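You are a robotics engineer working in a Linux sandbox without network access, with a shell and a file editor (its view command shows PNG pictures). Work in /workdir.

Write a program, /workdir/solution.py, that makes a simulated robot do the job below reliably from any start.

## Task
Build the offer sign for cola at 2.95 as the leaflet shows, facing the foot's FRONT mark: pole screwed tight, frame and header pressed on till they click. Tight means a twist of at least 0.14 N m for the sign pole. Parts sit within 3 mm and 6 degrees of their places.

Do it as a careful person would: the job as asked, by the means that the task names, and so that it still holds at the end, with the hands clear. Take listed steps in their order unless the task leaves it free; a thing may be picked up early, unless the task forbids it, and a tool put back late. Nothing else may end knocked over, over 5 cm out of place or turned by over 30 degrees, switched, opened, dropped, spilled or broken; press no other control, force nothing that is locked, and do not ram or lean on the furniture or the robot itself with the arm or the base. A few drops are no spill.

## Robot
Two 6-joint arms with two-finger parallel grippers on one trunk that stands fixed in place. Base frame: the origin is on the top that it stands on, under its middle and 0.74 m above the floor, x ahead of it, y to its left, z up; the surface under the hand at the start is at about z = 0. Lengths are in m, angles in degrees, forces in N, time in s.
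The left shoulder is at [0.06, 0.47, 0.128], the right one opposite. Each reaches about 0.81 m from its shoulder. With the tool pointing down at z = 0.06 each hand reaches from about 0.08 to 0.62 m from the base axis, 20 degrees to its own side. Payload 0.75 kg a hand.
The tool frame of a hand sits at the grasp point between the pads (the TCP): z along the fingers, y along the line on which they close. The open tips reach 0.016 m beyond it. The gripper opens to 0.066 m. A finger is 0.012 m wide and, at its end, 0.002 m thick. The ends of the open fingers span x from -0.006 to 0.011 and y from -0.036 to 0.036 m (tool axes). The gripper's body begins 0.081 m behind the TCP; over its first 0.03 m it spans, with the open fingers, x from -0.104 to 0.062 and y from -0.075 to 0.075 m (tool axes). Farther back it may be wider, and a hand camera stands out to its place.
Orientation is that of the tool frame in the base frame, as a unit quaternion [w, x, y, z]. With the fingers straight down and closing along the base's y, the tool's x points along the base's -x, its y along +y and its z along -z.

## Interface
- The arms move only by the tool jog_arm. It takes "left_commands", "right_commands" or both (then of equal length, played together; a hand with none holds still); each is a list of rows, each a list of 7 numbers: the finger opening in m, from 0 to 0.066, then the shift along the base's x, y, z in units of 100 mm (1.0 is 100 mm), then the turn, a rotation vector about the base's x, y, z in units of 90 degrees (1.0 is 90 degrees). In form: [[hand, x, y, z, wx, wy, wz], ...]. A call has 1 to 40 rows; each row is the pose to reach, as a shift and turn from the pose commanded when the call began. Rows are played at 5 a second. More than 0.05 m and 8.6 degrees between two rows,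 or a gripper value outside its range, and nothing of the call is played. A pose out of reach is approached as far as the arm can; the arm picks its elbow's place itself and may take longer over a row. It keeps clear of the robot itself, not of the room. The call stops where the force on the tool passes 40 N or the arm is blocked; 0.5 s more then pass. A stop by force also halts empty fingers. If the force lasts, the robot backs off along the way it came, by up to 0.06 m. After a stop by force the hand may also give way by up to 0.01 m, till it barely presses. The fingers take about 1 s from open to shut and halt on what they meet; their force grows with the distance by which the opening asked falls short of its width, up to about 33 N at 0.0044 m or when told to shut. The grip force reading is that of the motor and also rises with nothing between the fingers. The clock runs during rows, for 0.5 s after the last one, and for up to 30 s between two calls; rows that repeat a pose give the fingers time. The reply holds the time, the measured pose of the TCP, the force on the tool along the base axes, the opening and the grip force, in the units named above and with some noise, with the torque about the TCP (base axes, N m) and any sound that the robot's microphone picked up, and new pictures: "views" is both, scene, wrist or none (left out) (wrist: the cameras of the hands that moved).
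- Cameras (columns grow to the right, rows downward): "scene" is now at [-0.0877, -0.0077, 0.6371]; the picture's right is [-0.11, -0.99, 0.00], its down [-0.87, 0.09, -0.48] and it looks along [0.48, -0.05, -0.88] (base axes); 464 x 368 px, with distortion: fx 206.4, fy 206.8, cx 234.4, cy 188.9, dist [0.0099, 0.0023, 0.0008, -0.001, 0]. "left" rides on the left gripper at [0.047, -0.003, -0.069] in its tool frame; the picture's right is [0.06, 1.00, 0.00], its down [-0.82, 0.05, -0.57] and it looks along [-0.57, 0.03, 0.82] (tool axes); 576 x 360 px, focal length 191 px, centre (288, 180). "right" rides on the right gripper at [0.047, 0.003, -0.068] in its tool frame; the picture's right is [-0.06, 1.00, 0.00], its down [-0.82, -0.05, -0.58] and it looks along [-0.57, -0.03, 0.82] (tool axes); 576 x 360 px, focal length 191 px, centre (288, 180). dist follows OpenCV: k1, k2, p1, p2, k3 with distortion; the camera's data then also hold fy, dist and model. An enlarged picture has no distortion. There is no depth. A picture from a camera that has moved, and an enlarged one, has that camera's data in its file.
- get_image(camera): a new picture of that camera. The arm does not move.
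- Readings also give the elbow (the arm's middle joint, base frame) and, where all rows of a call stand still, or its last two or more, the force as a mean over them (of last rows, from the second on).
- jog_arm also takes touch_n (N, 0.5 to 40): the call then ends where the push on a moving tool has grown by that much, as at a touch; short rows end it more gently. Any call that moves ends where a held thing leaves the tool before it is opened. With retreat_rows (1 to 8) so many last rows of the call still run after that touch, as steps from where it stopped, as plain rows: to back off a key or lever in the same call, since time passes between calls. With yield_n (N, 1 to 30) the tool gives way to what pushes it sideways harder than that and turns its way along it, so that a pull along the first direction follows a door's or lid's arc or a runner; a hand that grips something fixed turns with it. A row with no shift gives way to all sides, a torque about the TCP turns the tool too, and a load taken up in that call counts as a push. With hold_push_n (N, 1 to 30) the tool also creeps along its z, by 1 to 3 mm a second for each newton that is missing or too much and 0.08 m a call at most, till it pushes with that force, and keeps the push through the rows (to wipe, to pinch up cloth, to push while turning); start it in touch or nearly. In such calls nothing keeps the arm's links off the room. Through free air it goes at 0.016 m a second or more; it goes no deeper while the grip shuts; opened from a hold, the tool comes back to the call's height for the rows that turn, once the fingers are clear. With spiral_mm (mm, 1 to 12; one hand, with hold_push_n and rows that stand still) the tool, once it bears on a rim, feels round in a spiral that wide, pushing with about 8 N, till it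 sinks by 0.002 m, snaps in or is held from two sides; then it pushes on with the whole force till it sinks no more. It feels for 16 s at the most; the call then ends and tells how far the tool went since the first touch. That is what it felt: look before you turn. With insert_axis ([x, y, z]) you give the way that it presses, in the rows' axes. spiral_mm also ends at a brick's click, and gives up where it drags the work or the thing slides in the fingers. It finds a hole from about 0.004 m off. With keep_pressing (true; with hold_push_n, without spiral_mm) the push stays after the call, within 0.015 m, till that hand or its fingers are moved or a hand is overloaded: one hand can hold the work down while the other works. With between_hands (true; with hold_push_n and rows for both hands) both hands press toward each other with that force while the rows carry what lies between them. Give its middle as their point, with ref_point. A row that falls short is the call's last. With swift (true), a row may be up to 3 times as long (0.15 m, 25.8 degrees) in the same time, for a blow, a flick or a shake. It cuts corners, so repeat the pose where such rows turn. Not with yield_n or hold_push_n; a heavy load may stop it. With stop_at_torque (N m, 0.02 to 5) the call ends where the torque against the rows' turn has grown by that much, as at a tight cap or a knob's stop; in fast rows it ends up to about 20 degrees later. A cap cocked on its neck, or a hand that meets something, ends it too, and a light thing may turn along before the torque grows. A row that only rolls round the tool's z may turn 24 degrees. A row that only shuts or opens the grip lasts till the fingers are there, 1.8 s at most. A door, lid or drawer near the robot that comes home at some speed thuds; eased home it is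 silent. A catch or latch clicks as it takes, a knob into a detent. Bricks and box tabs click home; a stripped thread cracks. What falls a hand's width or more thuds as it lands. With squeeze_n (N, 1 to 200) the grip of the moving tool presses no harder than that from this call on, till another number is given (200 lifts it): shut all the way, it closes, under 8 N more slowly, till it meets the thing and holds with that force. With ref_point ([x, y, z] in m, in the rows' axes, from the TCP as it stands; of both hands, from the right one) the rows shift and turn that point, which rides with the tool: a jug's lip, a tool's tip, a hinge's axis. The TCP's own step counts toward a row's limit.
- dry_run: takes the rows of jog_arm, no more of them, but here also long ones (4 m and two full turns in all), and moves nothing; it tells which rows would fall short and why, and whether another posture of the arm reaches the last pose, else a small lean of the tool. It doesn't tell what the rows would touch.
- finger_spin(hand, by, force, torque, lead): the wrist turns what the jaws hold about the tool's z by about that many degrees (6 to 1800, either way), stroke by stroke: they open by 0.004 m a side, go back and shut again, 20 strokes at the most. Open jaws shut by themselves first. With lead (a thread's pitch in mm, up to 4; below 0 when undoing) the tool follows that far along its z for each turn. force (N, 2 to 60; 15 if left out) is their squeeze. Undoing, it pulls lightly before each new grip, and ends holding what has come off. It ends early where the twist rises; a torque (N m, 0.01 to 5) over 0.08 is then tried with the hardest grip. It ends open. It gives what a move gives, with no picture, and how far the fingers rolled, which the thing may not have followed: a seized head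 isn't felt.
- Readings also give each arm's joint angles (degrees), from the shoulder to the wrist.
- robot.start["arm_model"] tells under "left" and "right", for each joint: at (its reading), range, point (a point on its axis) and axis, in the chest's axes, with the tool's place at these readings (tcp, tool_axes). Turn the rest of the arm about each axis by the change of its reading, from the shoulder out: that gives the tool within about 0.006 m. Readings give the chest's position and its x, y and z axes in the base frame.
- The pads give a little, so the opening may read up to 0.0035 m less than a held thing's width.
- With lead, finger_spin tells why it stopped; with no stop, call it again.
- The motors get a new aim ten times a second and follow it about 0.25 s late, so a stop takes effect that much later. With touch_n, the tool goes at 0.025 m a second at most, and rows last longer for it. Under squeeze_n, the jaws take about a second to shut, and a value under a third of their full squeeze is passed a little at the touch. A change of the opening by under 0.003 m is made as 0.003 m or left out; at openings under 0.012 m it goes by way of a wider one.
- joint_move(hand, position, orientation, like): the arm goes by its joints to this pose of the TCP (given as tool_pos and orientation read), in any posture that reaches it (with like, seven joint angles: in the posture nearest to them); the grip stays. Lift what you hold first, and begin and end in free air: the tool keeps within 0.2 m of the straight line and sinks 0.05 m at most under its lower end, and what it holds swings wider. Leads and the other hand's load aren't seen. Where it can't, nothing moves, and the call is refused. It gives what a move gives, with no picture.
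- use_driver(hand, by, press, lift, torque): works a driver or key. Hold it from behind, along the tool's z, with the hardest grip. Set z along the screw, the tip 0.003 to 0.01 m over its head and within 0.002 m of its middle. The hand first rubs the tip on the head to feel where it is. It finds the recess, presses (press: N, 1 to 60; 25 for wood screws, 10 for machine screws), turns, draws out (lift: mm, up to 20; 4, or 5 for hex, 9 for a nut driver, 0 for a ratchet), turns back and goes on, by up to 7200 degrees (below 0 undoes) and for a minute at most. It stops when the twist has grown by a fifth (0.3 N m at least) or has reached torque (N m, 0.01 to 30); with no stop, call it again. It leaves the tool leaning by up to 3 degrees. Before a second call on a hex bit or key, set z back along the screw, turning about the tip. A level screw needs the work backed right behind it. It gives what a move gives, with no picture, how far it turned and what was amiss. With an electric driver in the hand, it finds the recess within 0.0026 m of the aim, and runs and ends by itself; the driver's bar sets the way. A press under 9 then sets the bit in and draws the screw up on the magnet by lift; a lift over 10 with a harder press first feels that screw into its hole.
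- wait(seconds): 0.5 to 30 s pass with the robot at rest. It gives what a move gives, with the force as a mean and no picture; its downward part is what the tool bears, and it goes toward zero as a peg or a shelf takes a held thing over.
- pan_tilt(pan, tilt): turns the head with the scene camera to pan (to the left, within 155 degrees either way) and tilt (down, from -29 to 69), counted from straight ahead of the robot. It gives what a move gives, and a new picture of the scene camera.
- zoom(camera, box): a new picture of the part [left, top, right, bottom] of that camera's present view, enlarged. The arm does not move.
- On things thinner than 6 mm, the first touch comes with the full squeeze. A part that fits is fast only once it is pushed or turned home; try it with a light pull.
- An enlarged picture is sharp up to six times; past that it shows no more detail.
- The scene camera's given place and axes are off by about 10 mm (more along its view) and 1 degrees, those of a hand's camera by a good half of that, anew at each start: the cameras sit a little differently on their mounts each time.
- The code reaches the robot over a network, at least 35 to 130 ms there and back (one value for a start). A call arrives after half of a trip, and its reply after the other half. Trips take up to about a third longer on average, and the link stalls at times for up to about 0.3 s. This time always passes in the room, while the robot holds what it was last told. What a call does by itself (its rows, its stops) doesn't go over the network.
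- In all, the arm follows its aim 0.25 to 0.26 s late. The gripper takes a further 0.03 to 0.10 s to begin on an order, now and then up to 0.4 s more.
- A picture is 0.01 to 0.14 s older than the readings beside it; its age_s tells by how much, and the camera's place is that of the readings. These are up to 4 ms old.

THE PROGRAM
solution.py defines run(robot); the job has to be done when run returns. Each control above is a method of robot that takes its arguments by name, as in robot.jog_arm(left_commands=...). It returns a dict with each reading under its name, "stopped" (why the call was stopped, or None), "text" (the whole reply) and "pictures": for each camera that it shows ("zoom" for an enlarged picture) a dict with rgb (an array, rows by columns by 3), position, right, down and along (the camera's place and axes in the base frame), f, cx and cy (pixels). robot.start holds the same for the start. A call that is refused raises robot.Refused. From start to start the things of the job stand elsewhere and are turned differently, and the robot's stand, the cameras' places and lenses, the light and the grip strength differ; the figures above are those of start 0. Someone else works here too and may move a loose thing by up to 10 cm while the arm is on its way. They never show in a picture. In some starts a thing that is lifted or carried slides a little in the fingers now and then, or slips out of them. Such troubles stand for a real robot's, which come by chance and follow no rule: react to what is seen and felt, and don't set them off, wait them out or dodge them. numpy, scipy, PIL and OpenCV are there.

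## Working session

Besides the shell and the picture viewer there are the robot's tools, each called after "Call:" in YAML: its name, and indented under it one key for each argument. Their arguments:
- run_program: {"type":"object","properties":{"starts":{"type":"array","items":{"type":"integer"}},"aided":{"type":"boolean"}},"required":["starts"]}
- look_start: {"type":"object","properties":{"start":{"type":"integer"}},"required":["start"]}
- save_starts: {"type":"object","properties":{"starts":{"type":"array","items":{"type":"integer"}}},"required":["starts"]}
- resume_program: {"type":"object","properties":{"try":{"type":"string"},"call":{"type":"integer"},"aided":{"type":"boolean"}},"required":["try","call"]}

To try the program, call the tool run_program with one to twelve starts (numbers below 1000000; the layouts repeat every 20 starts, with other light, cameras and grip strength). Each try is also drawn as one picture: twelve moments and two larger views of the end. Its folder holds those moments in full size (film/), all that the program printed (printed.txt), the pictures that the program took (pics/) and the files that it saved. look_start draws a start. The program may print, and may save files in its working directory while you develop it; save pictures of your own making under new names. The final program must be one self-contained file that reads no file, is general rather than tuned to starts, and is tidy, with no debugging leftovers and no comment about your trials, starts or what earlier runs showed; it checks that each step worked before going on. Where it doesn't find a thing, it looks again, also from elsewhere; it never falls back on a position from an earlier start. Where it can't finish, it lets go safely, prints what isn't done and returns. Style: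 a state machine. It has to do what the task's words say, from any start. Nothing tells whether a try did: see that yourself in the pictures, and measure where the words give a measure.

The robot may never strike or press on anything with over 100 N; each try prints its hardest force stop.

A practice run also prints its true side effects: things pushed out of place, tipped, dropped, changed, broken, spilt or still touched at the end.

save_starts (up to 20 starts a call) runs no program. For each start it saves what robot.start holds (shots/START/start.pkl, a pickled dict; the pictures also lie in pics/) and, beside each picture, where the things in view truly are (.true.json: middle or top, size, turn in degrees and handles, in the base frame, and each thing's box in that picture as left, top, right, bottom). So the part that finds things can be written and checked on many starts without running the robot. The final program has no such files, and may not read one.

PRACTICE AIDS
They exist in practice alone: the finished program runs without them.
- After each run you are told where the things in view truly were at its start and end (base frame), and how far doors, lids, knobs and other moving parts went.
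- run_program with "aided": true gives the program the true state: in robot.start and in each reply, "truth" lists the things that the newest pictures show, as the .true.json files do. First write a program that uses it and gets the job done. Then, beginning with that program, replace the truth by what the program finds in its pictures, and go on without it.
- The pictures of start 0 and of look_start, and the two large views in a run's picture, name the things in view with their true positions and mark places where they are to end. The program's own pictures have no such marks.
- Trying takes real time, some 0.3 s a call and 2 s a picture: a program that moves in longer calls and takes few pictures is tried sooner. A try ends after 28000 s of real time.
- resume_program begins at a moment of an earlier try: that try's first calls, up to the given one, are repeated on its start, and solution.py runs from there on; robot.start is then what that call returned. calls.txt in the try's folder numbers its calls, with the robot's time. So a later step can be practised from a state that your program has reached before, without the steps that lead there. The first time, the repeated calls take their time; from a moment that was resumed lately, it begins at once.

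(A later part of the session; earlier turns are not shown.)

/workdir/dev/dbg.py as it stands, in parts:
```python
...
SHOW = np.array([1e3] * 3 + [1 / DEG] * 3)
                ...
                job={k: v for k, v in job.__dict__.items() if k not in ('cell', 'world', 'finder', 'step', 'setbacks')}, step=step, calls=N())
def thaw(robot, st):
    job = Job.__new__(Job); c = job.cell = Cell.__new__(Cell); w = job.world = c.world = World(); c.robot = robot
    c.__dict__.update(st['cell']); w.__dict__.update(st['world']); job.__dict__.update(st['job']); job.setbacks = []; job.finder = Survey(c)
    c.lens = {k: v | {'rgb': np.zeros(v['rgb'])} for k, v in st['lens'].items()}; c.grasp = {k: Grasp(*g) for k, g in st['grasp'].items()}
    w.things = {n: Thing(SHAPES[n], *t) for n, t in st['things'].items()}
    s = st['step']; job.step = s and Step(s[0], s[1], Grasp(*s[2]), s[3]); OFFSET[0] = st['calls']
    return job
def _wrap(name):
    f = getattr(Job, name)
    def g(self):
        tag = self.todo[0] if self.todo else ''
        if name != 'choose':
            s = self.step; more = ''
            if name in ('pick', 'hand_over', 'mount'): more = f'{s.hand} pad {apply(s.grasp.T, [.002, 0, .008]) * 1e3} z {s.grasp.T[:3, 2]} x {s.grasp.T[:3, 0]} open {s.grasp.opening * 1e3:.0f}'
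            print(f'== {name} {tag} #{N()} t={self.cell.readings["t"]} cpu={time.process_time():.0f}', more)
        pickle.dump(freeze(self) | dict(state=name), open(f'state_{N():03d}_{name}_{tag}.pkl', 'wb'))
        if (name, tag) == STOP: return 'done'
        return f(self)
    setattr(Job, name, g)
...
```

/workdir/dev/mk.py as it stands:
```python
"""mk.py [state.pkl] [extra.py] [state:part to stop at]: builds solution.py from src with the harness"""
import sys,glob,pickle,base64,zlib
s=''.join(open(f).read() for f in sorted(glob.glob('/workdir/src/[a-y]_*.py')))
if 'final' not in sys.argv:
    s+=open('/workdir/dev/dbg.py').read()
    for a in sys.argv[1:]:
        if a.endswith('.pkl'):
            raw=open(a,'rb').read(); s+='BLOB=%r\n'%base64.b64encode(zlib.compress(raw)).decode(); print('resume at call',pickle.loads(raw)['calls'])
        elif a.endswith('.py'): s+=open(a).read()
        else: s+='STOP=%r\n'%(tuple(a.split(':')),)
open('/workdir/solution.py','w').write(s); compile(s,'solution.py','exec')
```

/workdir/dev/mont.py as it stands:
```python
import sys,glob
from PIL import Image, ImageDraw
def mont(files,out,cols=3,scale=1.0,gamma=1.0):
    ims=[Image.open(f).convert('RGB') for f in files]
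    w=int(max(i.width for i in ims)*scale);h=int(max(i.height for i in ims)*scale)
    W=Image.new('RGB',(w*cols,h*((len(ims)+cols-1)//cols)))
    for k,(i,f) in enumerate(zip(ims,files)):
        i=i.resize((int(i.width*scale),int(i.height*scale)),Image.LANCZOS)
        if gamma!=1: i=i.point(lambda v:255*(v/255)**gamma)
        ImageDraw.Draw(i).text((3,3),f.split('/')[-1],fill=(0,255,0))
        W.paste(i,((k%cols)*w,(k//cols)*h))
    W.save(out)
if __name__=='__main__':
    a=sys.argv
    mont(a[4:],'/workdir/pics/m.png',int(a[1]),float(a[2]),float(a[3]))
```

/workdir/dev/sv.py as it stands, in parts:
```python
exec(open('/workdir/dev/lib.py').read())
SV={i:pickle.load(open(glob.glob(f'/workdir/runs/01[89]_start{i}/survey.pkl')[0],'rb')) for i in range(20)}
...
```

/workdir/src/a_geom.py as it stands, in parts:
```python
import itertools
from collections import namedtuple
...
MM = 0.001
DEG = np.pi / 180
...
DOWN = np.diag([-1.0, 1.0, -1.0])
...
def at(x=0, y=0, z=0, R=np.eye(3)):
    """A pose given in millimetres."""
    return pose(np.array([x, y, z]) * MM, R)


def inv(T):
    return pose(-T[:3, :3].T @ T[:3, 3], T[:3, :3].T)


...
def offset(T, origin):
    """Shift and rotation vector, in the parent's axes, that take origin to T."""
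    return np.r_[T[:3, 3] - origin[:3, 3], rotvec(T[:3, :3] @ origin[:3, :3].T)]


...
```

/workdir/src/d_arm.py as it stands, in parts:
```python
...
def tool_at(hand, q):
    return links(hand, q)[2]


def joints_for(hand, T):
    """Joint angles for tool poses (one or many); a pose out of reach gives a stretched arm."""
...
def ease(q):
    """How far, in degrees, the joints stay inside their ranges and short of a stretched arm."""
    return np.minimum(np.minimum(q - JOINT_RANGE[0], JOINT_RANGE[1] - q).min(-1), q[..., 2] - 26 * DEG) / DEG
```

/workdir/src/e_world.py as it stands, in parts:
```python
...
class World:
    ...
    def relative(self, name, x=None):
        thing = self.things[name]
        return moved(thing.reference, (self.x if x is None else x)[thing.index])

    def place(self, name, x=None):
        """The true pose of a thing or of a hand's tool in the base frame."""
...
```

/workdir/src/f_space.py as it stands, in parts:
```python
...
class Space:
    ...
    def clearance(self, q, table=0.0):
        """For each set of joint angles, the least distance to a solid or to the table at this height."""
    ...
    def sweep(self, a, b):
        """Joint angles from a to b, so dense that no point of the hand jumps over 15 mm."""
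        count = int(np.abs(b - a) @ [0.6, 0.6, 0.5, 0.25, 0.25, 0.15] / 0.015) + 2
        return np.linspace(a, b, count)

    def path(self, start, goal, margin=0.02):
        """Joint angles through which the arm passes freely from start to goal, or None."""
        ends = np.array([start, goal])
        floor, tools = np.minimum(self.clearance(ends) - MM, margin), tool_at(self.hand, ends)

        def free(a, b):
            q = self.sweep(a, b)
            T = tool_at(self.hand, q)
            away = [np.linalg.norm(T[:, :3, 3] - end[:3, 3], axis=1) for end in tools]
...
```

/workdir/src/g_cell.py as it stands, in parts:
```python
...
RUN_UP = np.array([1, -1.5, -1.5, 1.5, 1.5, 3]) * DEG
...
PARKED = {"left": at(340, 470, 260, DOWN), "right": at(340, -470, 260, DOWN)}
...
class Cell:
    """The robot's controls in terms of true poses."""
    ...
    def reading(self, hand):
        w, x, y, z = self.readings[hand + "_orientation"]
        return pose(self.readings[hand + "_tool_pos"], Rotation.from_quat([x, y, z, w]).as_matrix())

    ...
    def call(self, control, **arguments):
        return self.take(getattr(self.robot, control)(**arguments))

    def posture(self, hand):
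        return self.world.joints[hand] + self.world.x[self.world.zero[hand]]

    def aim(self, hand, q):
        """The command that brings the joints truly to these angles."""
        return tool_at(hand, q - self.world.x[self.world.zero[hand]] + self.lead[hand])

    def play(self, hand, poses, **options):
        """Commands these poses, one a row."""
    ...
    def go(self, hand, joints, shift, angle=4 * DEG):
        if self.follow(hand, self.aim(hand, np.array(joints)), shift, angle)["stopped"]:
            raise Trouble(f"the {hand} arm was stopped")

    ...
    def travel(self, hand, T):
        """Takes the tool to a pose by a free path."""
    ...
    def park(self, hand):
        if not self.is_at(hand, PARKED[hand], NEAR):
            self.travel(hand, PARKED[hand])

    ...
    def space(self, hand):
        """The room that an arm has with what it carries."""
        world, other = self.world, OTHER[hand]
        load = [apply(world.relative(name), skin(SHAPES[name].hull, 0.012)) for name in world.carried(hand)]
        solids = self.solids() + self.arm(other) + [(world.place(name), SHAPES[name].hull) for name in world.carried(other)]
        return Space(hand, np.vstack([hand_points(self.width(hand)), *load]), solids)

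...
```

View /workdir/pics/m.png

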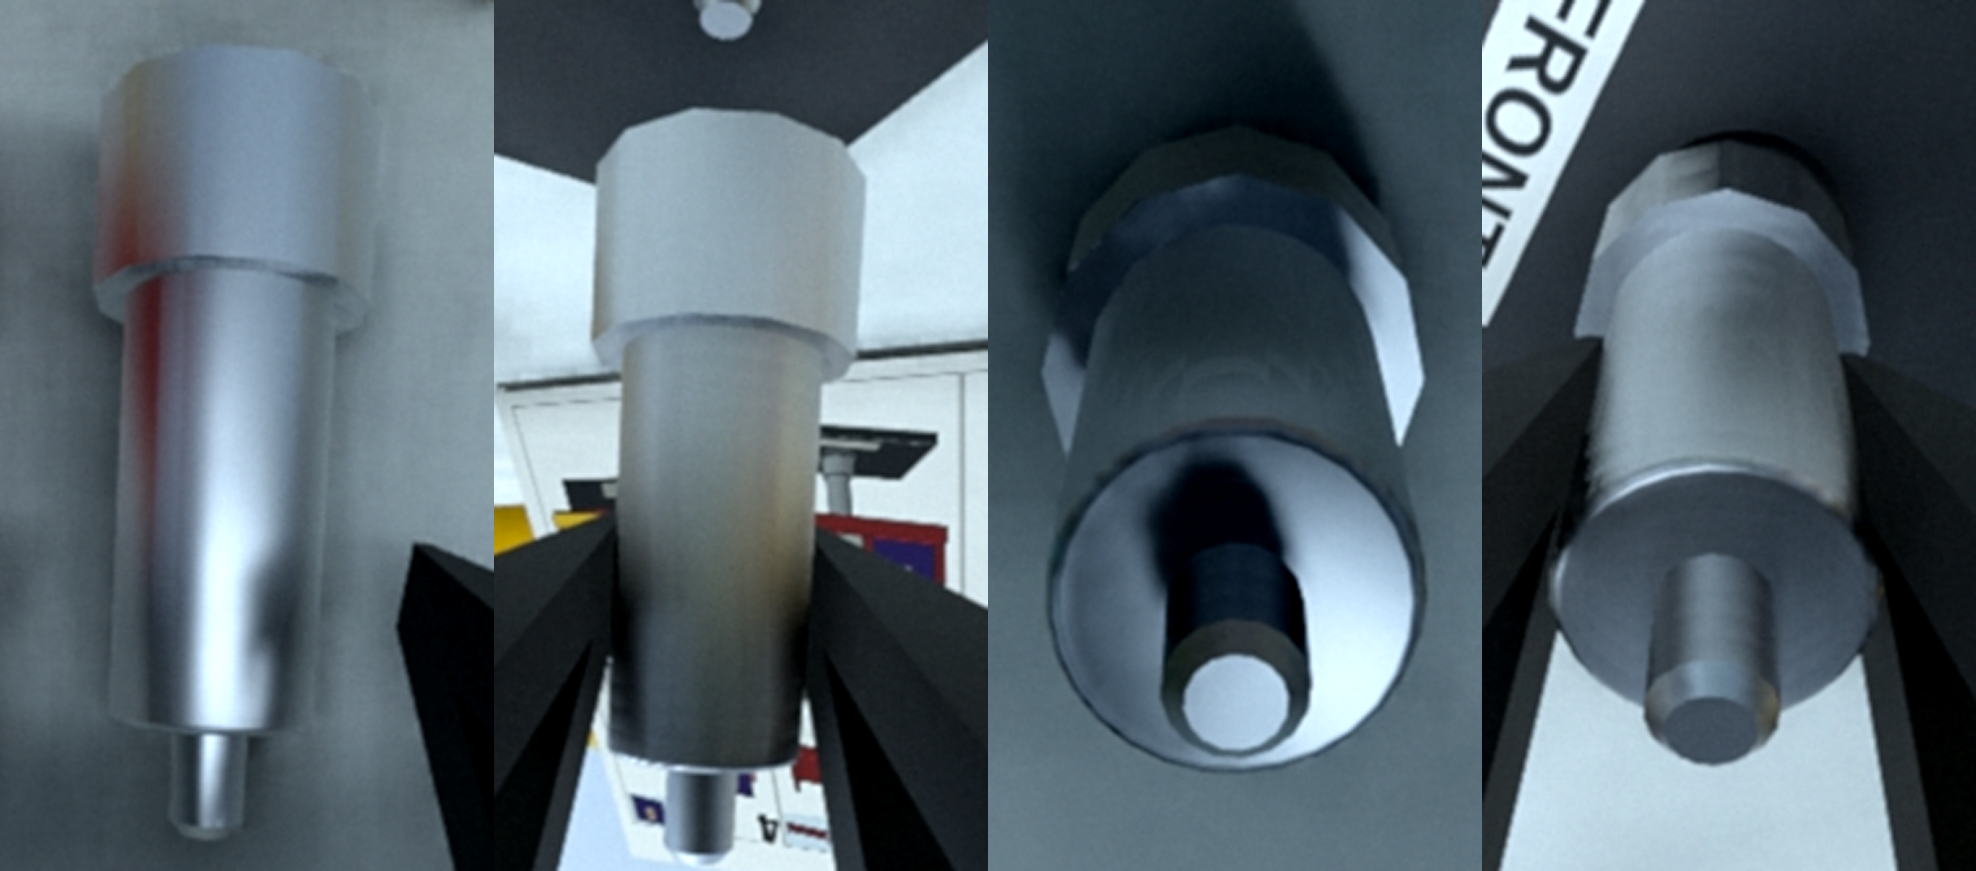

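```bash
cd /workdir; sed 's/stops so far.*//' runs/021_start13/printed.txt | grep -v 'stopped=None | $' | cut -c1-150 | sed -n '231,335p'
```

```text
      there? False [  8.4   0.2 -32.5  -0.3  -0.2  -1.4]
    #287 arrive right in 2: [-0.5  0.4 -1.3 -0.1  0.  -0. ]
    #288 right sees cola: q 0.49 off [ 0.6  2.2  0.8 -0.1  0.5  0.8] chi 5 sd [0.7 0.8 0.6 0.3 0.3 0.1] 
      there? True [ 1.8 -0.3 -1.4  1.  -0.4  0.9]
    #290 right shut on 2.9 force 30.3
    #292 right sees cola: q 0.59 off [ 3.   4.   3.5 -0.5  0.5 -0.1] chi 4 sd [0.4 0.5 1.3 1.1 1.  0.2] 
== mount cola #292 t=520.5 cpu=84 right pad [ 5.4 -0.4 56.3] z [-0.5  0.  -0.9] x [ 0.9  0.  -0.5] open 24
    #294 right sees cola: q 0.55 off [-0.2  0.1  0.4  1.1  0.5 -0.1] chi 1 sd [0.2 0.6 1.4 1.  0.2 0.2] 
    #296 right sees frame: q 0.65 off [ 2.2  0.3  0.2 -0.2 -0.2  0.4] chi 1 sd [0.3 0.6 1.2 0.6 0.2 0.1] 
      there? False [-3.2  3.  20.5 -1.1  0.1 -2. ]
    #300 arrive right in 4: [ 0.8  0.3 -3.3 -0.  -0.4 -0.1]
    #301 right sees cola: q 0.54 off [ 0.5 -1.1 -0.6 -1.9 -0.5 -0.2] chi 1 sd [0.2 0.6 1.3 1.3 0.3 0.2] 
    #303 right sees frame: q 0.74 off [ 0.3 -0.   0.9 -0.4 -0.   0.8] chi 3 sd [0.3 0.6 0.9 0.3 0.2 0.1] 
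      there? False [ 2.7  2.1 -4.9 -0.1 -1.8 -0.8]
    #305 arrive right in 2: [-0.1  0.2 -0.  -0.   0.   0.1]
    #306 right sees cola: q 0.57 off [ 0.  -0.2  0.5  0.1 -0.1  0.2] chi 0 sd [0.2 0.7 1.4 1.2 0.3 0.1] 
    #308 right sees frame: q 0.78 off [ 0.2 -0.1  0.8 -0.3 -0.1  0.4] chi 1 sd [0.3 0.6 0.9 0.2 0.2 0.1] 
      there? False [ 0.8  1.5 -0.6  0.3  0.4  0.3]
    #309 arrive right in 1: [0.3 0.4 0.5 0.2 0.2 0.2]
    #310 right sees cola: q 0.57 off [ 0.  -0.3  0.6 -0.  -0.   0.1] chi 0 sd [0.2 0.6 1.2 1.2 0.3 0.1] 
    #312 right sees frame: q 0.76 off [ 0.3 -0.2  0.5 -0.2 -0.1  0.3] chi 1 sd [0.2 0.5 0.8 0.2 0.2 0.1] 
      there? False [1.5 1.6 0.2 0.3 0.3 0.3]
    #314 arrive right in 2: [-0.3 -0.5 -1.2  0.1  0.1  0. ]
    #315 push -8: off [-2.9 -0.7 -5.2 -0.3 -0.4  0.7] F [1.2, 7.3, 5.6]
    #317 push -4: off [-2.1 -0.3  1.4  0.5 -0.4  0.4] F [0.7, 2.8, 8.0]
== check cola #320 t=561.4 cpu=85 
    #322 right sees frame: q 0.66 off [ 0.1 -0.6  1.1 -0.1  0.   1.1] chi 3 sd [0.3 0.7 0.7 0.2 0.1 0.1] 
    #323 right sees cola: q 0.50 off [-0.2  0.7  0.5  0.2 -0.2  0.5] chi 1 sd [0.4 1.1 0.6 0.3 0.2 0.1] 
== pick two #323 t=561.4 cpu=86 right pad [ 0.  0. 60.] z [-0.3  0.  -1. ] x [ 1.   0.  -0.3] open 24
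    #326 right sees holder: q 0.65 off [-2.5  0.4 -3.1 -0.3  0.6 -0.4] chi 2 sd [0.1 0.1 0.2 0.2 0.3 0.1] 
    #327 right sees two: q 0.57 off [-0.3  0.1 -0.4 -0.1 -0.2 -0.2] chi 0 sd [0.6 0.7 0.9 0.4 0.3 0.2] 
    #329 right sees two: q 0.58 off [ 0.2  0.1 -0.1  0.  -0.  -0.1] chi 0 sd [0.6 0.7 0.8 0.4 0.3 0.2] 
      there? False [  3.4  -1.6 -33.8   0.3  -1.6  -0.9]
    #331 arrive right in 2: [ 0.4  0.1 -1.7  0.3 -0.5 -0.2]
    #332 right sees two: q 0.60 off [ 0.7  0.1  0.  -0.1  0.  -0.2] chi 0 sd [0.6 0.7 0.7 0.4 0.3 0.2] 
      there? True [ 1.  -0.4 -1.2  0.2 -0.7 -0.5]
    #334 right shut on 2.9 force 29.9
    #336 right sees two: q 0.63 off [ 0.2  0.4 -1.1 -0.5  0.4 -0.2] chi 0 sd [0.4 0.5 1.6 0.7 0.7 0.2] 
== mount two #336 t=577.9 cpu=87 right pad [ 1.1 -0.1 61.1] z [-0.3  0.  -1. ] x [ 1.   0.  -0.3] open 24
    #337 jog_arm t=587.0 stopped=None | right hand out of reach, approached as far as the arm can: row 34 (row 34: the arm can't take that pose from t
    #339 right sees two: q 0.58 off [-0.3  0.2 -0.1 -0.1  0.2  0.1] chi 1 sd [0.7 0.5 1.3 0.9 0.1 0.6] 
    #341 right sees frame: q 0.46 off [ 2.   0.9  2.3  0.1 -0.3  0.1] chi 1 sd [0.3 0.5 0.4 0.5 0.5 0.5] 
      there? False [  -3.8 -125.8  -67.3  -27.1    5.   -14.7]
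    #345 arrive right in 4: [   7.8 -124.5 -102.5  -26.3   -1.1   -9.6]
    #346 right sees two: q 0.56 off [-0.2  0.  -0.2 -0.1  0.   0.1] chi 0 sd [0.6 0.4 1.2 0.9 0.1 0.6] 
    #348 right sees frame: q 0.00 off [ 0.2  0.1  0.   0.   0.  -0.1] chi 0 sd [0.5 0.9 1.  0.5 0.5 0.4] REJECTED
Setback in mount: the frame is not where it was.
== recover two #348 t=604.2 cpu=88 
    #350 jog_arm t=609.4 stopped=stopped in row 4 (right hand): the force on the tool passed its limit at 56 N (the readings are from after the stop);
Setback in recover: the right arm was stopped.
== recover two #350 t=609.4 cpu=88 
== survey two #352 t=618.4 cpu=89 
== mount two #352 t=618.4 cpu=89 right pad [ 1.7 -0.3 61.5] z [-0.3  0.  -1. ] x [ 1.   0.  -0.3] open 24
    #354 right sees two: q 0.60 off [-1.3  1.9  1.3  1.9  1.3  0.2] chi 2 sd [0.2 0.4 1.4 0.9 0.4 0.2] 
    #356 right sees frame: q 0.14 off [ 2.1  0.7  1.3  0.2 -0.3  0.3] chi 0 sd [0.3 0.6 1.6 0.5 0.3 0.2] REJECTED
Setback in mount: the frame is not where it was.
== recover two #356 t=624.2 cpu=89 
== survey two #357 t=630.9 cpu=89 
    #359 scene sees foot: q 0.66 off [ 0.  -0.  -0.3 -0.2  0.3 -0. ] chi 0 sd [0.4 0.1 0.7 0.3 0.3 0.1] 
    examined foot by scene: best 0.85 next 0.12 at [258.5   6.7  -0.2] z [0. 0. 1.]
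== mount two #359 t=630.9 cpu=90 right pad [ 1.4 -0.3 60. ] z [-0.2  0.  -1. ] x [ 1.  -0.  -0.2] open 24
    #361 right sees two: q 0.60 off [-0.   0.  -0.   0.1  0.1  0. ] chi 0 sd [0.1 0.4 1.5 0.9 0.3 0.2] 
    #363 right sees frame: q 0.83 off [-3.1  8.6 -0.1  0.4  1.2  7.2] chi 46 sd [0.5 0.8 1.  0.6 0.4 0.1] 
      there? False [16.2  2.6 12.8  1.2 -7.4 -1.6]
    #367 arrive right in 4: [ 1.4  1.5 -3.8 -0.1 -0.4 -0.1]
    #368 right sees two: q 0.57 off [-0.5  0.2  0.  -0.1  0.3 -0.1] chi 2 sd [0.2 0.5 1.4 0.9 0.3 0.2] 
    #370 right sees frame: q 0.70 off [-0.5 -0.4  1.2 -0.1  0.6  1.1] chi 7 sd [0.4 0.7 0.7 0.6 0.3 0.1] 
      there? False [ 1.4  4.2 -5.2 -0.3 -0.4 -0.3]
    #374 arrive right in 4: [-1.7 -0.3 14.3  1.4  1.3  0. ]
    #375 right sees two: q 0.52 off [ 0.1  0.   0.1 -0.3 -0.3  0. ] chi 0 sd [0.2 0.6 1.4 1.1 0.3 0.2] 
    #377 right sees frame: q 0.80 off [-0.3 -0.9  0.2 -0.3  0.2  0.7] chi 3 sd [0.4 0.7 1.  0.6 0.3 0.1] 
      there? False [-0.9  1.6 14.6  1.7  1.2 -0.1]
    #381 arrive right in 4: [-1.2 -2.1 -6.2 -0.6 -0.4  0.2]
    #382 right sees two: q 0.45 off [-1.5  1.  -2.6  2.   1.6  0.3] chi 14 sd [0.3 0.7 1.9 1.4 0.4 0.3] 
    #384 right sees frame: q 0.81 off [ 0.1 -0.   0.6 -0.3  0.1  0.5] chi 2 sd [0.4 0.8 1.  0.5 0.3 0.1] 
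      there? False [-1.6 -1.9 -9.3 -0.9  2.4  0.7]
    #388 arrive right in 4: [ 0.2 -0.7 -6.2 -0.9 -0.7 -0. ]
    #389 push -8: off [-1.1 -2.1  8.1  1.2 -0.5 -0.2] F [0.2, 0.0, 12.0]
    #391 right sees two: q 0.45 off [ 1.2 -0.6  2.9 -2.1 -1.7 -0.2] chi 16 sd [0.2 0.6 1.7 1.3 0.4 0.3] 
    #393 right sees frame: q 0.84 off [ 0.5 -0.2  0.8 -0.1 -0.2  0.2] chi 1 sd [0.3 0.6 0.7 0.5 0.3 0.1] 
      there? False [ 3.7  0.8 20.9  1.3 -2.1 -0.1]
    #397 arrive right in 4: [-1.5 -0.6 14.2  1.2  0.8  0.2]
    #398 right sees two: q 0.51 off [-0.2  0.1 -0.1  0.5  0.4 -0. ] chi 0 sd [0.2 0.6 1.4 1.  0.3 0.2] 
    #400 right sees frame: q 0.80 off [-0.4 -0.5  0.3 -0.2  0.2  0.3] chi 1 sd [0.3 0.6 0.9 0.5 0.3 0.1] 
      there? False [-1.1  1.1 14.   1.4  1.6  0.2]
    #404 arrive right in 4: [ 1.2  0.4 -0.3 -0.3 -0.1 -0.2]
    #405 right sees two: q 0.56 off [ 0.1  0.  -0.   0.2 -0.1 -0.1] chi 0 sd [0.2 0.5 1.4 1.1 0.3 0.2] 
    #407 right sees frame: q 0.84 off [ 0.2  0.   0.1 -0.3  0.1  0.3] chi 1 sd [0.3 0.6 0.6 0.5 0.3 0.1] 
      there? False [ 1.9  1.4 -0.6  0.   0.3 -0.3]
    #411 arrive right in 4: [ 0.8  0.3  1.  -0.1 -0.1  0. ]
    #412 right sees two: q 0.56 off [-0.1  0.   0.1  0.3  0.2 -0.1] chi 0 sd [0.2 0.5 1.4 1.  0.3 0.2] 
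    #414 right sees frame: q 0.83 off [-0.2  0.2  0.3 -0.3  0.4  0.2] chi 2 sd [0.3 0.5 0.6 0.4 0.3 0.1] 
      there? False [2.1 1.8 0.3 0.3 0.2 0.1]
    #418 arrive right in 4: [-1.3 -2.5 -6.6 -0.6 -0.5  0.5]
    #419 push -8: off [-2.  -0.5 10.3  1.  -0.4  0.2] F [-1.4, -1.4, 30.1]
    #421 right sees two: q 0.52 off [-0.8  0.2  0.1  0.6  0.9  0.2] chi 7 sd [0.2 0.5 1.6 1.  0.3 0.3] 
    #423 right sees frame: q 0.84 off [ 0.3  0.3  0.3 -0.3  0.3  0.1] chi 1 sd [0.3 0.7 0.5 0.4 0.2 0.1] 
      there? False [ 1.  -3.3 -2.7 -1.7 -0.2  0.7]
    #427 arrive right in 4: [-1.1 -4.5 -6.4 -1.2 -0.8  0.3]
    #428 right sees two: q 0.51 off [-0.4 -0.2 -0.4  0.4  0.3  0.2] chi 3 sd [0.3 0.6 1.9 1.4 0.3 0.3] 
    #430 right sees frame: q 0.84 off [ 0.5  0.2  0.1 -0.1 -0.1  0.1] chi 0 sd [0.4 0.7 0.9 0.4 0.3 0.1] 
      there? False [-0.4 -3.5 -7.1 -1.5 -0.1  0.5]
    #434 arrive right in 4: [10.1  5.5  6.7  0.3  0.3 -0.8]
    #435 right sees two: q 0.07 off [-0.4  1.  -0.5 -2.  -1.6  0.1] chi 2 sd [0.6 1.3 2.  1.3 0.5 0.4] REJECTED
Setback in mount: the two is not where it was.
```

```bash
cd /workdir/runs/021_start13; grep -n "^33[5-7]\|^34[1-2]" calls.txt | cut -c1-300; python3 ../../dev/mont.py 2 0.85 1 fit_308_*.jpg fit_407_*.jpg fit_306_*.jpg fit_405_*.jpg fit_262_*.jpg fit_263_*.jpg; grep "#337" printed.txt
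```

```text
335:335 577.9 s jog_arm
336:336 578.0 s zoom
337:337 587.0 s jog_arm
341:341 593.7 s zoom
342:342 596.4 s jog_arm
    #337 jog_arm t=587.0 stopped=None | right hand out of reach, approached as far as the arm can: row 34 (row 34: the arm can't take that pose from this posture; short by 0.009 m and 2.0 degrees)
```

View /workdir/pics/m.png

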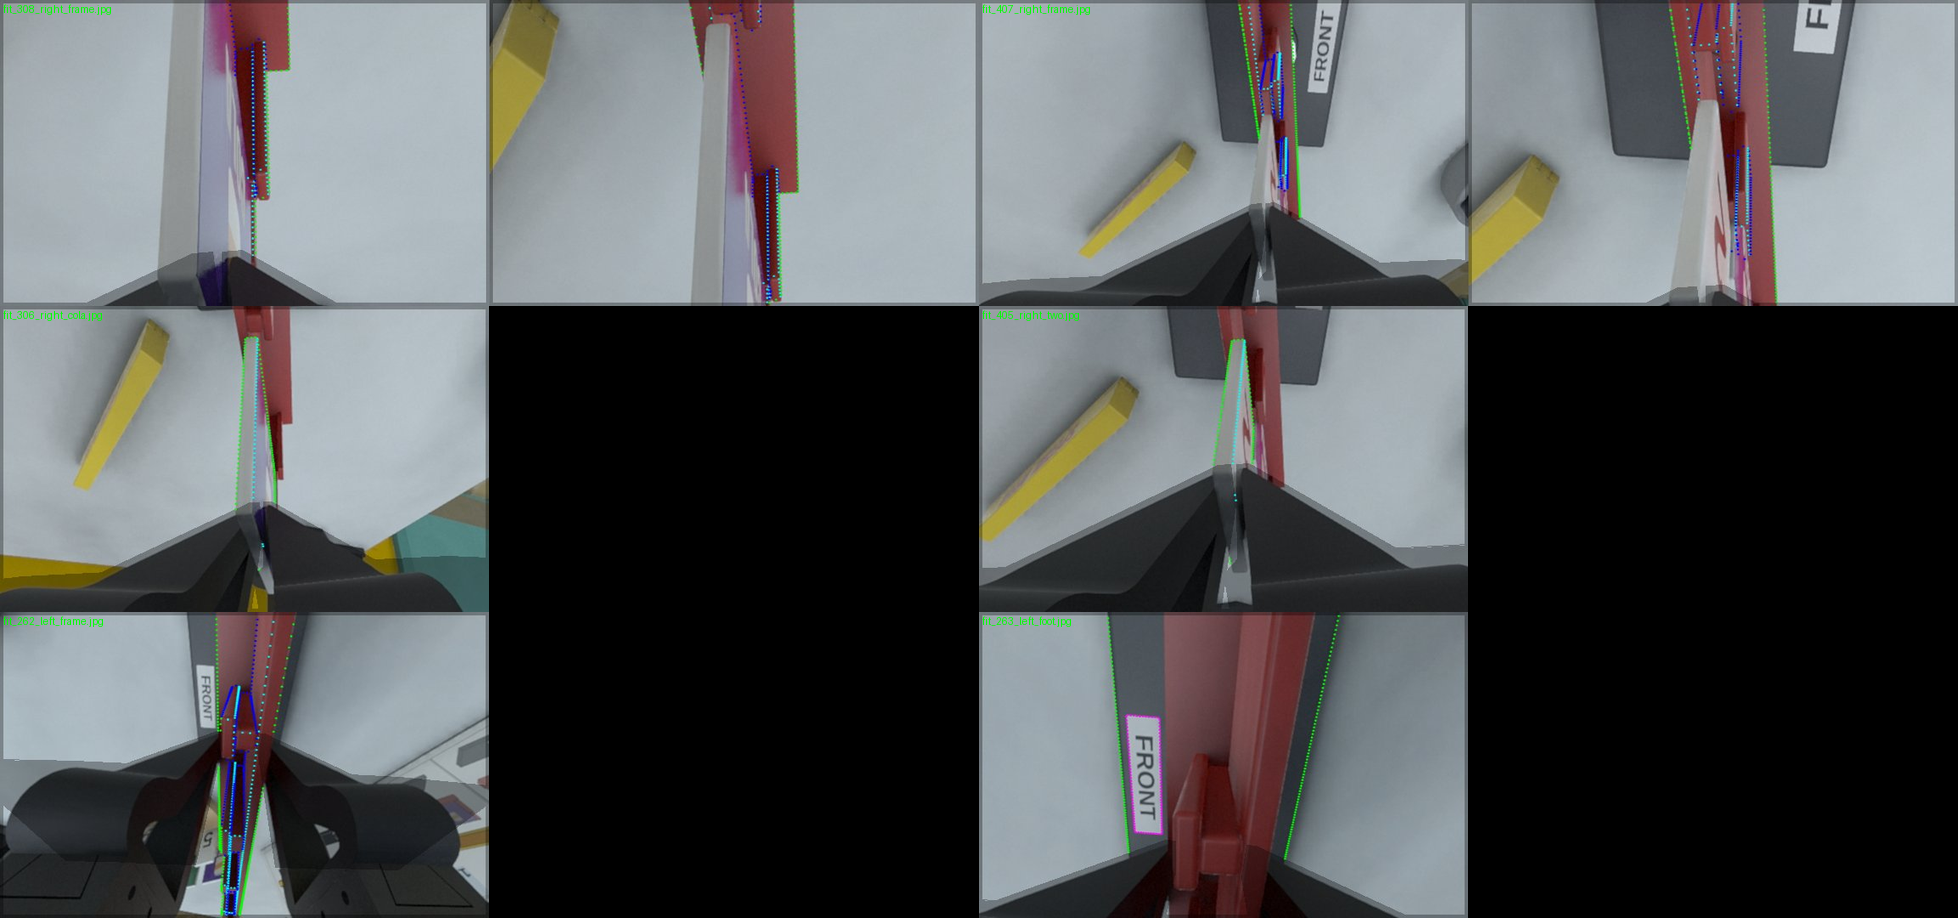

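```bash
cd /workdir; cat > dev/off.py <<'E'
"""offline access to saved states"""
exec(open('/workdir/dev/lib.py').read())
_d=open('/workdir/dev/dbg.py').read(); OFFSET=[0]
exec(_d[_d.index('def thaw'):_d.index('def _wrap')])
def load(run,n,what=''):
    return thaw(None,pickle.load(open(sorted(glob.glob(f'/workdir/runs/{run}*/state_{n:03d}_{what}*.pkl'))[0],'rb')))
E
cat > /tmp/t.py <<'E'
exec(open('/workdir/dev/off.py').read())
j=load('021',336,'mount'); c,w=j.cell,j.world; h='right'
T=w.place('frame')@j.step.T@at(z=84)@inv(w.relative('two'))
r=c.space(h).path(c.posture(h),joints_for(h,T)); print(np.array(r)/DEG, w.x[w.zero[h]]/DEG, c.lead[h]/DEG)
j=load('021',348,'recover'); print(j.world.joints[h]/DEG, j.cell.readings['right_joint angles'])
j=load('021',277,'choose'); c,w=j.cell,j.world; h='left'; s=c.space(h); print(s.clearance(c.posture(h)),s.clearance(joints_for(h,PARKED[h])), c.posture(h)/DEG)
E
python3 /tmp/t.py
```

```text
[[ 38.432 -23.634 135.467   6.383  54.155 -22.425]
 [ 23.615 -25.257 136.618  19.729  65.127   6.291]
 [ 57.657 -24.948  88.715   6.739  90.261  -8.255]
 [ 74.138 -51.358  87.746  13.319  87.786 -32.859]
 [ 76.563 -31.191  57.979 -10.787  82.484 -55.436]
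 [ 49.609  -7.251  59.238  -3.845  74.79  -38.256]
 [ 66.637   3.892  52.287  23.126  71.076 -36.421]
 [ 62.678  29.442  44.137  12.382  97.088 -50.246]] [-0.399 -0.594 -0.156  0.079  1.002 -4.52 ] [ 0.8    0.476  0.817 -1.112 -1.942  1.021]
[ 62.853  24.921  83.746  27.266  80.585 -41.556] [63.0, 25.1, 0.0, 83.5, 27.3, 80.8, -41.3]
[0.015] [0.06] [-66.799  33.727  56.756  -1.001  90.752  -0.786]
```

```bash
cd /workdir; cat > /tmp/t.py <<'E'
exec(open('/workdir/dev/off.py').read())
def show(c,h,goal):
    s=c.space(h); a=c.posture(h); b=joints_for(h,goal); up=lambda q,z: joints_for(h,at(z=z)@tool_at(h,q))
    for route in ([a,b],[a,up(a,50),up(b,50),b],[a,up(a,120),up(b,30),b]):
        print('route',[round(float(ease(q))) for q in route])
        for p,q in zip(route,route[1:]): print('   ',(s.clearance(s.sweep(p,q))*1e3).round().astype(int)[:40])
j=load('021',277,'choose'); show(j.cell,'left',PARKED['left'])
j=load('021',336,'mount'); c,w=j.cell,j.world; h='right'
show(c,h,w.place('frame')@j.step.T@at(z=84)@inv(w.relative('two')))
E
python3 /tmp/t.py
```

```text
route [31, 28]
    [15 11  5 -1 -6 -6 -1  5 10 15 20 25 31 36 41 46 51 57 60 60 60 60 60 60 60 60 60 60 60 60 60 60 60 60 60 60 60 60 60 60]
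route [31, 19, 18, 28]
    [15 15 15 15 15 16 19 22 25 29 33 37]
    [37 38 38 40 42 44 46 48 51 54 57 60 60 60 60 60 60 60 60 60 60 60 60 60 60 60 60 60 60 60 60 60 60 60 60 60 60 60 60 60]
    [60 60 60 60 60 60 60 60 60 60 60 60]
route [31, -15, 22, 28]
    [15 15 15 15 15 15 15 15 16 17 19 21 23 25 27 30 32 34 37 39 42 44 47 49 52 54 57 59 60 60 60 60 60 60 60 60 60 60 60 60]
    [60 60 60 60 60 60 60 60 60 60 60 60 60 60 60 60 60 60 60 60 60 60 60 60 60 60 60 60 60 60 60 60 60 60 60 60 60 60 60 60]
    [60 60 60 60 60 60 60 60]
route [37, 18]
    [22 19 16 14 11  8  5  3  1  1  2  2  2  2  4  5  7  8 10 12 13 15 17 18 20 22 24 25 27 29 30 32 34 35 37 39 41 42 43 45]
route [37, 44, -15, 18]
    [22 22 21 21 21 21 21 23 25 28 31 35]
    [35 35 35 36 37 39 40 42 44 46 48 50 52 54 56 58 60 60 60 60 60 60 60 60 60 60 60 60 60 60 60 60 60 60 60 60 60 60 60 60]
    [60 60 60 60 60 60 59 58 57 56 55 54 52 51 50 48 47 46 44 43 42 40 39 37 36 34 33 31 30 28 26 25 23 22 20 19]
route [37, 44, 4, 18]
    [22 21 20 19 18 18 19 21 24 28 32 37 41 46 51 57 60 60 60 60 60 60 60 60]
    [60 60 60 60 60 60 60 60 60 60 60 60 60 60 60 60 60 60 60 60 60 60 60 60 60 60 60 60 60 60 60 60 60 60 60 60 60 60 60 60]
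    [48 46 44 42 40 39 37 35 33 31 29 27 25 23 21 19]
```

```bash
cd /workdir; python3 - <<'E'
s=open('/workdir/src/f_space.py').read()
a=s.index("    def path(")
s=s[:a]+'''    def path(self, start, goal, margin=0.025):
        """Joint angles through which the arm passes freely from start to goal, or None."""
        tools, room = tool_at(self.hand, np.array([start, goal])), self.clearance([start, goal])

        @functools.cache
        def free(a, b):
            q = self.sweep(np.array(a), np.array(b))
            away = np.linalg.norm(tool_at(self.hand, q)[:, None, :3, 3] - tools[:, :3, 3], axis=2)
            need = np.minimum(np.minimum(room - MM, np.maximum(room - 0.01, 0.004)) + 0.1 * away, margin).min(1)
            return all((self.clearance(q[i::4]) >= need[i::4]).all() for i in range(min(4, len(q))))

        ups, downs = ([q for q in (joints_for(self.hand, at(z=z) @ T) for z in (25, 50, 100, 180)) if ease(q) > -5] for T in tools)
        vias = (start + goal) / 2 + np.random.default_rng(0).normal(0, 0.35, (150, 6))
        vias = vias[(ease(vias) > 10) & (np.abs(tool_at(self.hand, vias)[:, 2, 3] - 0.27) < 0.1)]
        routes = [np.array([start, *up, *via, *down, goal]) for up in [[], *zip(ups)] for down in [[], *zip(downs)] for via in [[], *zip(vias)]]
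        for route in sorted(routes, key=lambda route: np.linalg.norm(np.diff(route, axis=0), axis=1).sum()):
            if all(free(tuple(a), tuple(b)) for a, b in zip(route, route[1:])):
                return route
        return None
'''
open('/workdir/src/f_space.py','w').write(s)
s=open('/workdir/src/a_geom.py').read()
s=s.replace("import itertools","import functools\nimport itertools",1)
open('/workdir/src/a_geom.py','w').write(s)
E
cat > /tmp/t.py <<'E'
exec(open('/workdir/dev/off.py').read())
def show(c,h,goal):
    t=time.time(); print(c.space(h).path(c.posture(h),joints_for(h,goal))/DEG,time.time()-t)
j=load('021',277,'choose'); show(j.cell,'left',PARKED['left'])
j=load('021',336,'mount'); c,w=j.cell,j.world; h='right'
show(c,h,w.place('frame')@j.step.T@at(z=84)@inv(w.relative('two')))
E
python3 /tmp/t.py
cat > dev/q1.py <<'E'
def run(robot):
    c=Cell(robot); w=c.world; h='right'; c.park('left')
    for q0 in ([62,31,49,12,95,-50],[62,36,60,5,100,-50],[60,20,85,-30,60,20]):
        q0=np.array(q0)*DEG; T=tool_at(h,q0); way=at(z=18)@T; print('==',T[:3,3]*1e3, (joints_for(h,way)-q0)/DEG)
        c.travel(h,at(z=30)@T); goal,free=q0,joints_for(h,way)
        for style in ('as is','dwell'):
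            c.lead[h]=np.array([0.2, -0.6, 1.4, -1.1, -1.4, 0]) * DEG; print(style)
            for i in range(6):
                if style=='as is': c.go(h,[free,free+RUN_UP,free,goal],0.012,2*DEG)
                else:
                    top=free+RUN_UP
                    c.play(h,list(c.aim(h,np.array([(goal+top)/2,top,top,*np.linspace(top,free,4)[1:],*np.linspace(free,goal,5)[1:]]))))
                e=c.posture(h)-goal; a=offset(w.place(h),T)*SHOW
                c.call('wait',seconds=1.0)
                print('   lead',(c.lead[h]/DEG).round(2).tolist(),'err',(e/DEG).round(2).tolist(),a[:3],'later',(offset(w.place(h),T)*SHOW)[:3])
                c.lead[h]=c.lead[h]-e*(1 if i<1 else .7)
    c.travel(h,at(300,-200,250,DOWN))
    r=c.play(h,[at(x=20*i)@c.command[h] for i in range(1,25)]); print(r['text'][:900]); print(r.keys())
    print('lag',offset(c.reading(h),c.command[h])*SHOW)
    T=c.reading(h); r=c.call('jog_arm',right_commands=[[0.066,0,0,0,0,0,0]]*2); print('hold moved',offset(c.reading(h),T)*SHOW)
    T=c.reading(h); r=c.call('joint_move',hand=h,position=r['right_tool_pos'],orientation=r['right_orientation']); print('joint_move moved',offset(c.reading(h),T)*SHOW, r['t'])
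    c.command[h]=T; c.travel(h,at(300,-200,250,DOWN)); print('lag',offset(c.reading(h),c.command[h])*SHOW)
E
python3 dev/mk.py dev/q1.py
```

```text
[[-66.799  33.727  56.756  -1.001  90.752  -0.786]
 [-66.799  33.967  51.564  -1.006  95.703  -0.873]
 [  0.    -14.836  99.742   0.     95.094   0.   ]] 0.16006922721862793
[[ 38.432 -23.634 135.467   6.383  54.155 -22.425]
 [ 38.432 -25.445 131.777   5.995  59.624 -21.718]
 [ 46.453 -18.009 102.097   5.365  66.861 -25.911]
 [ 62.678  29.442  44.137  12.382  97.088 -50.246]] 0.1620464324951172
```

Call:
run_program:
  starts: [13]
  aided: true

```text
start 13: the program ran to its end; ended at 170 s after 81 calls; force stops 0; side effects: none; picture: runs/022_start13/film.png
truly, at the start (base frame, m): sign foot middle [0.263, 0.002, 0.016], turned -63.0 degrees; cola tile middle [0.353, -0.239, 0.043], turned -122.0 degrees; number two tile middle [0.258, -0.288, 0.043], turned -122.0 degrees; number nine tile middle [0.223, -0.24, 0.043], turned -122.0 degrees; number five tile middle [0.313, -0.2, 0.043], turned -122.0 degrees; sign pole middle [0.139, 0.091, 0.037], turned -94.0 degrees; price frame middle [0.207, 0.282, 0.042], turned -67.0 degrees; sign header middle [0.34, 0.227, 0.019], turned -114.0 degrees; number three tile middle [0.255, -0.19, 0.043], turned -122.0 degrees; number seven tile middle [0.285, -0.244, 0.043], turned -122.0 degrees; tea tile middle [0.311, -0.307, 0.043], turned -122.0 degrees; tile holder middle [0.285, -0.244, 0.011], turned -122.0 degrees; leaflet middle [0.574, -0.053, 0.133], turned -101.0 degrees
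truly, at the end (base frame, m): sign foot middle [0.263, 0.002, 0.016], turned -63.0 degrees; cola tile middle [0.353, -0.239, 0.043], turned -122.0 degrees; number two tile middle [0.258, -0.288, 0.043], turned -122.0 degrees; number nine tile middle [0.223, -0.24, 0.043], turned -122.0 degrees; number five tile middle [0.313, -0.2, 0.043], turned -122.0 degrees; sign pole middle [0.139, 0.091, 0.037], turned -94.0 degrees; price frame middle [0.207, 0.282, 0.042], turned -67.0 degrees; sign header middle [0.34, 0.227, 0.019], turned -114.0 degrees; number seven tile middle [0.285, -0.244, 0.043], turned -122.0 degrees; number three tile middle [0.255, -0.19, 0.043], turned -122.0 degrees; tea tile middle [0.311, -0.307, 0.043], turned -122.0 degrees; tile holder middle [0.285, -0.244, 0.011], turned -122.0 degrees; leaflet middle [0.574, -0.053, 0.133], turned -101.0 degrees
4, -1.1, -1.4, 0.0] err [0.05, -1.35, 1.58, -0.0, -1.43, -1.11] [-2.7 -1.3  3.2] later [-2.5 -1.2  1.4]
   lead [0.15, 0.75, -0.18, -1.1, 0.03, 1.11] err [0.01, 0.09, -0.01, 0.29, -0.1, 0.05] [-0.7  0.7 -1.1] later [-0.6  0.6 -1.9]
   lead [0.15, 0.68, -0.17, -1.3, 0.09, 1.08] err [0.06, -0.02, 0.02, -0.26, -0.06, 0.09] [0.2 0.2 0.5] later [ 0.2  0.1 -0.4]
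   lead [0.1, 0.7, -0.19, -1.12, 0.14, 1.02] err [-0.15, 0.09, -0.1, -0.03, 0.09, 0.07] [ 1.2 -0.8 -0.2] later [ 1.2 -0.9 -0.7]
   lead [0.2, 0.64, -0.12, -1.09, 0.07, 0.97] err [0.04, 0.0, -0.02, 0.04, 0.04, -0.04] [-0.4  0.2  0. ] later [-0.8  0.1 -0.5]
   lead [0.18, 0.64, -0.1, -1.13, 0.05, 1.0] err [0.06, 0.1, -0.05, 0.14, 0.05, -0.15] [-0.7  0.5 -0.8] later [-0.5  0.5 -1.4]
    #78 jog_arm t=165.8 stopped=None | right hand out of reach, approached as far as the arm can: row 10 (row 10: the arm is stretched; short by 0.004 m and 0.0 degrees)
t: 165.8
left_tool_pos: [0.3388, 0.4665, 0.2614]
left_orientation: [0.004, -0.002, 1.0, -0.019]
left_force: [-0.1, -0.2, -0.3]
left_torque: [0.0, 0.0, 0.01]
left_width: 0.0659
left_finger_force: 0.1
left_joint angles: [-0.9, -15.3, 0.0, 100.0, 2.2, 94.8, -0.5]
left_elbow: [0.038, 0.47, 0.4329]
right_tool_pos: [0.4985, -0.2009, 0.2455]
right_orientation: [0.003, 0.01, 1.0, -0.008]
right_force: [-3.9, -1.6, -1.0]
right_torque: [0.07, -0.08, 0.0]
right_width: 0.0659
right_finger_force: 0.0
right_joint angles: [31.9, 44.3, 0.0, 17.0, -1.1, 118.9, 32.4]
right_elbow: [0.274, -0.3369, 0.301]
right hand out of reach, approached as far as the arm can: row 10 (row 10: the arm is stretched; short by 0.004 m and 0.0 degrees)
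right joints allow a turn about the tool's z of: [140.0, -200.0]
chest position: [-0.0, 0.0001, 0.128]
chest axes: [[1.0, 0.0, 0.0], [0.0, 1.0, 0.0], [0.0, 0.0, 1.0]]
head pan, 
dict_keys(['stopped', 'text', 't', 'left_tool_pos', 'left_orientation', 'left_force', 'left_torque', 'left_width', 'left_finger_force', 'left_joint angles', 'left_elbow', 'right_tool_pos', 'right_orientation', 'right_force', 'right_torque', 'right_width', 'right_finger_force', 'right_joint angles', 'right_elbow', 'right hand out of reach, approached as far as the arm can', "right joints allow a turn about the tool's z of", 'chest position', 'chest axes', 'head pan, tilt', 'truth', 'pictures'])
lag [-284.9    0.3   -1.3    0.3    0.2   -0.1]
hold moved [ 0.1  0.   0.5 -0.  -0.1  0. ]
joint_move moved [  1.4   0.6 -11.   -0.8   1.2  -0. ] 167.7
lag [ 3.5  0.3 -7.9 -1.3  1.  -0.3]
```

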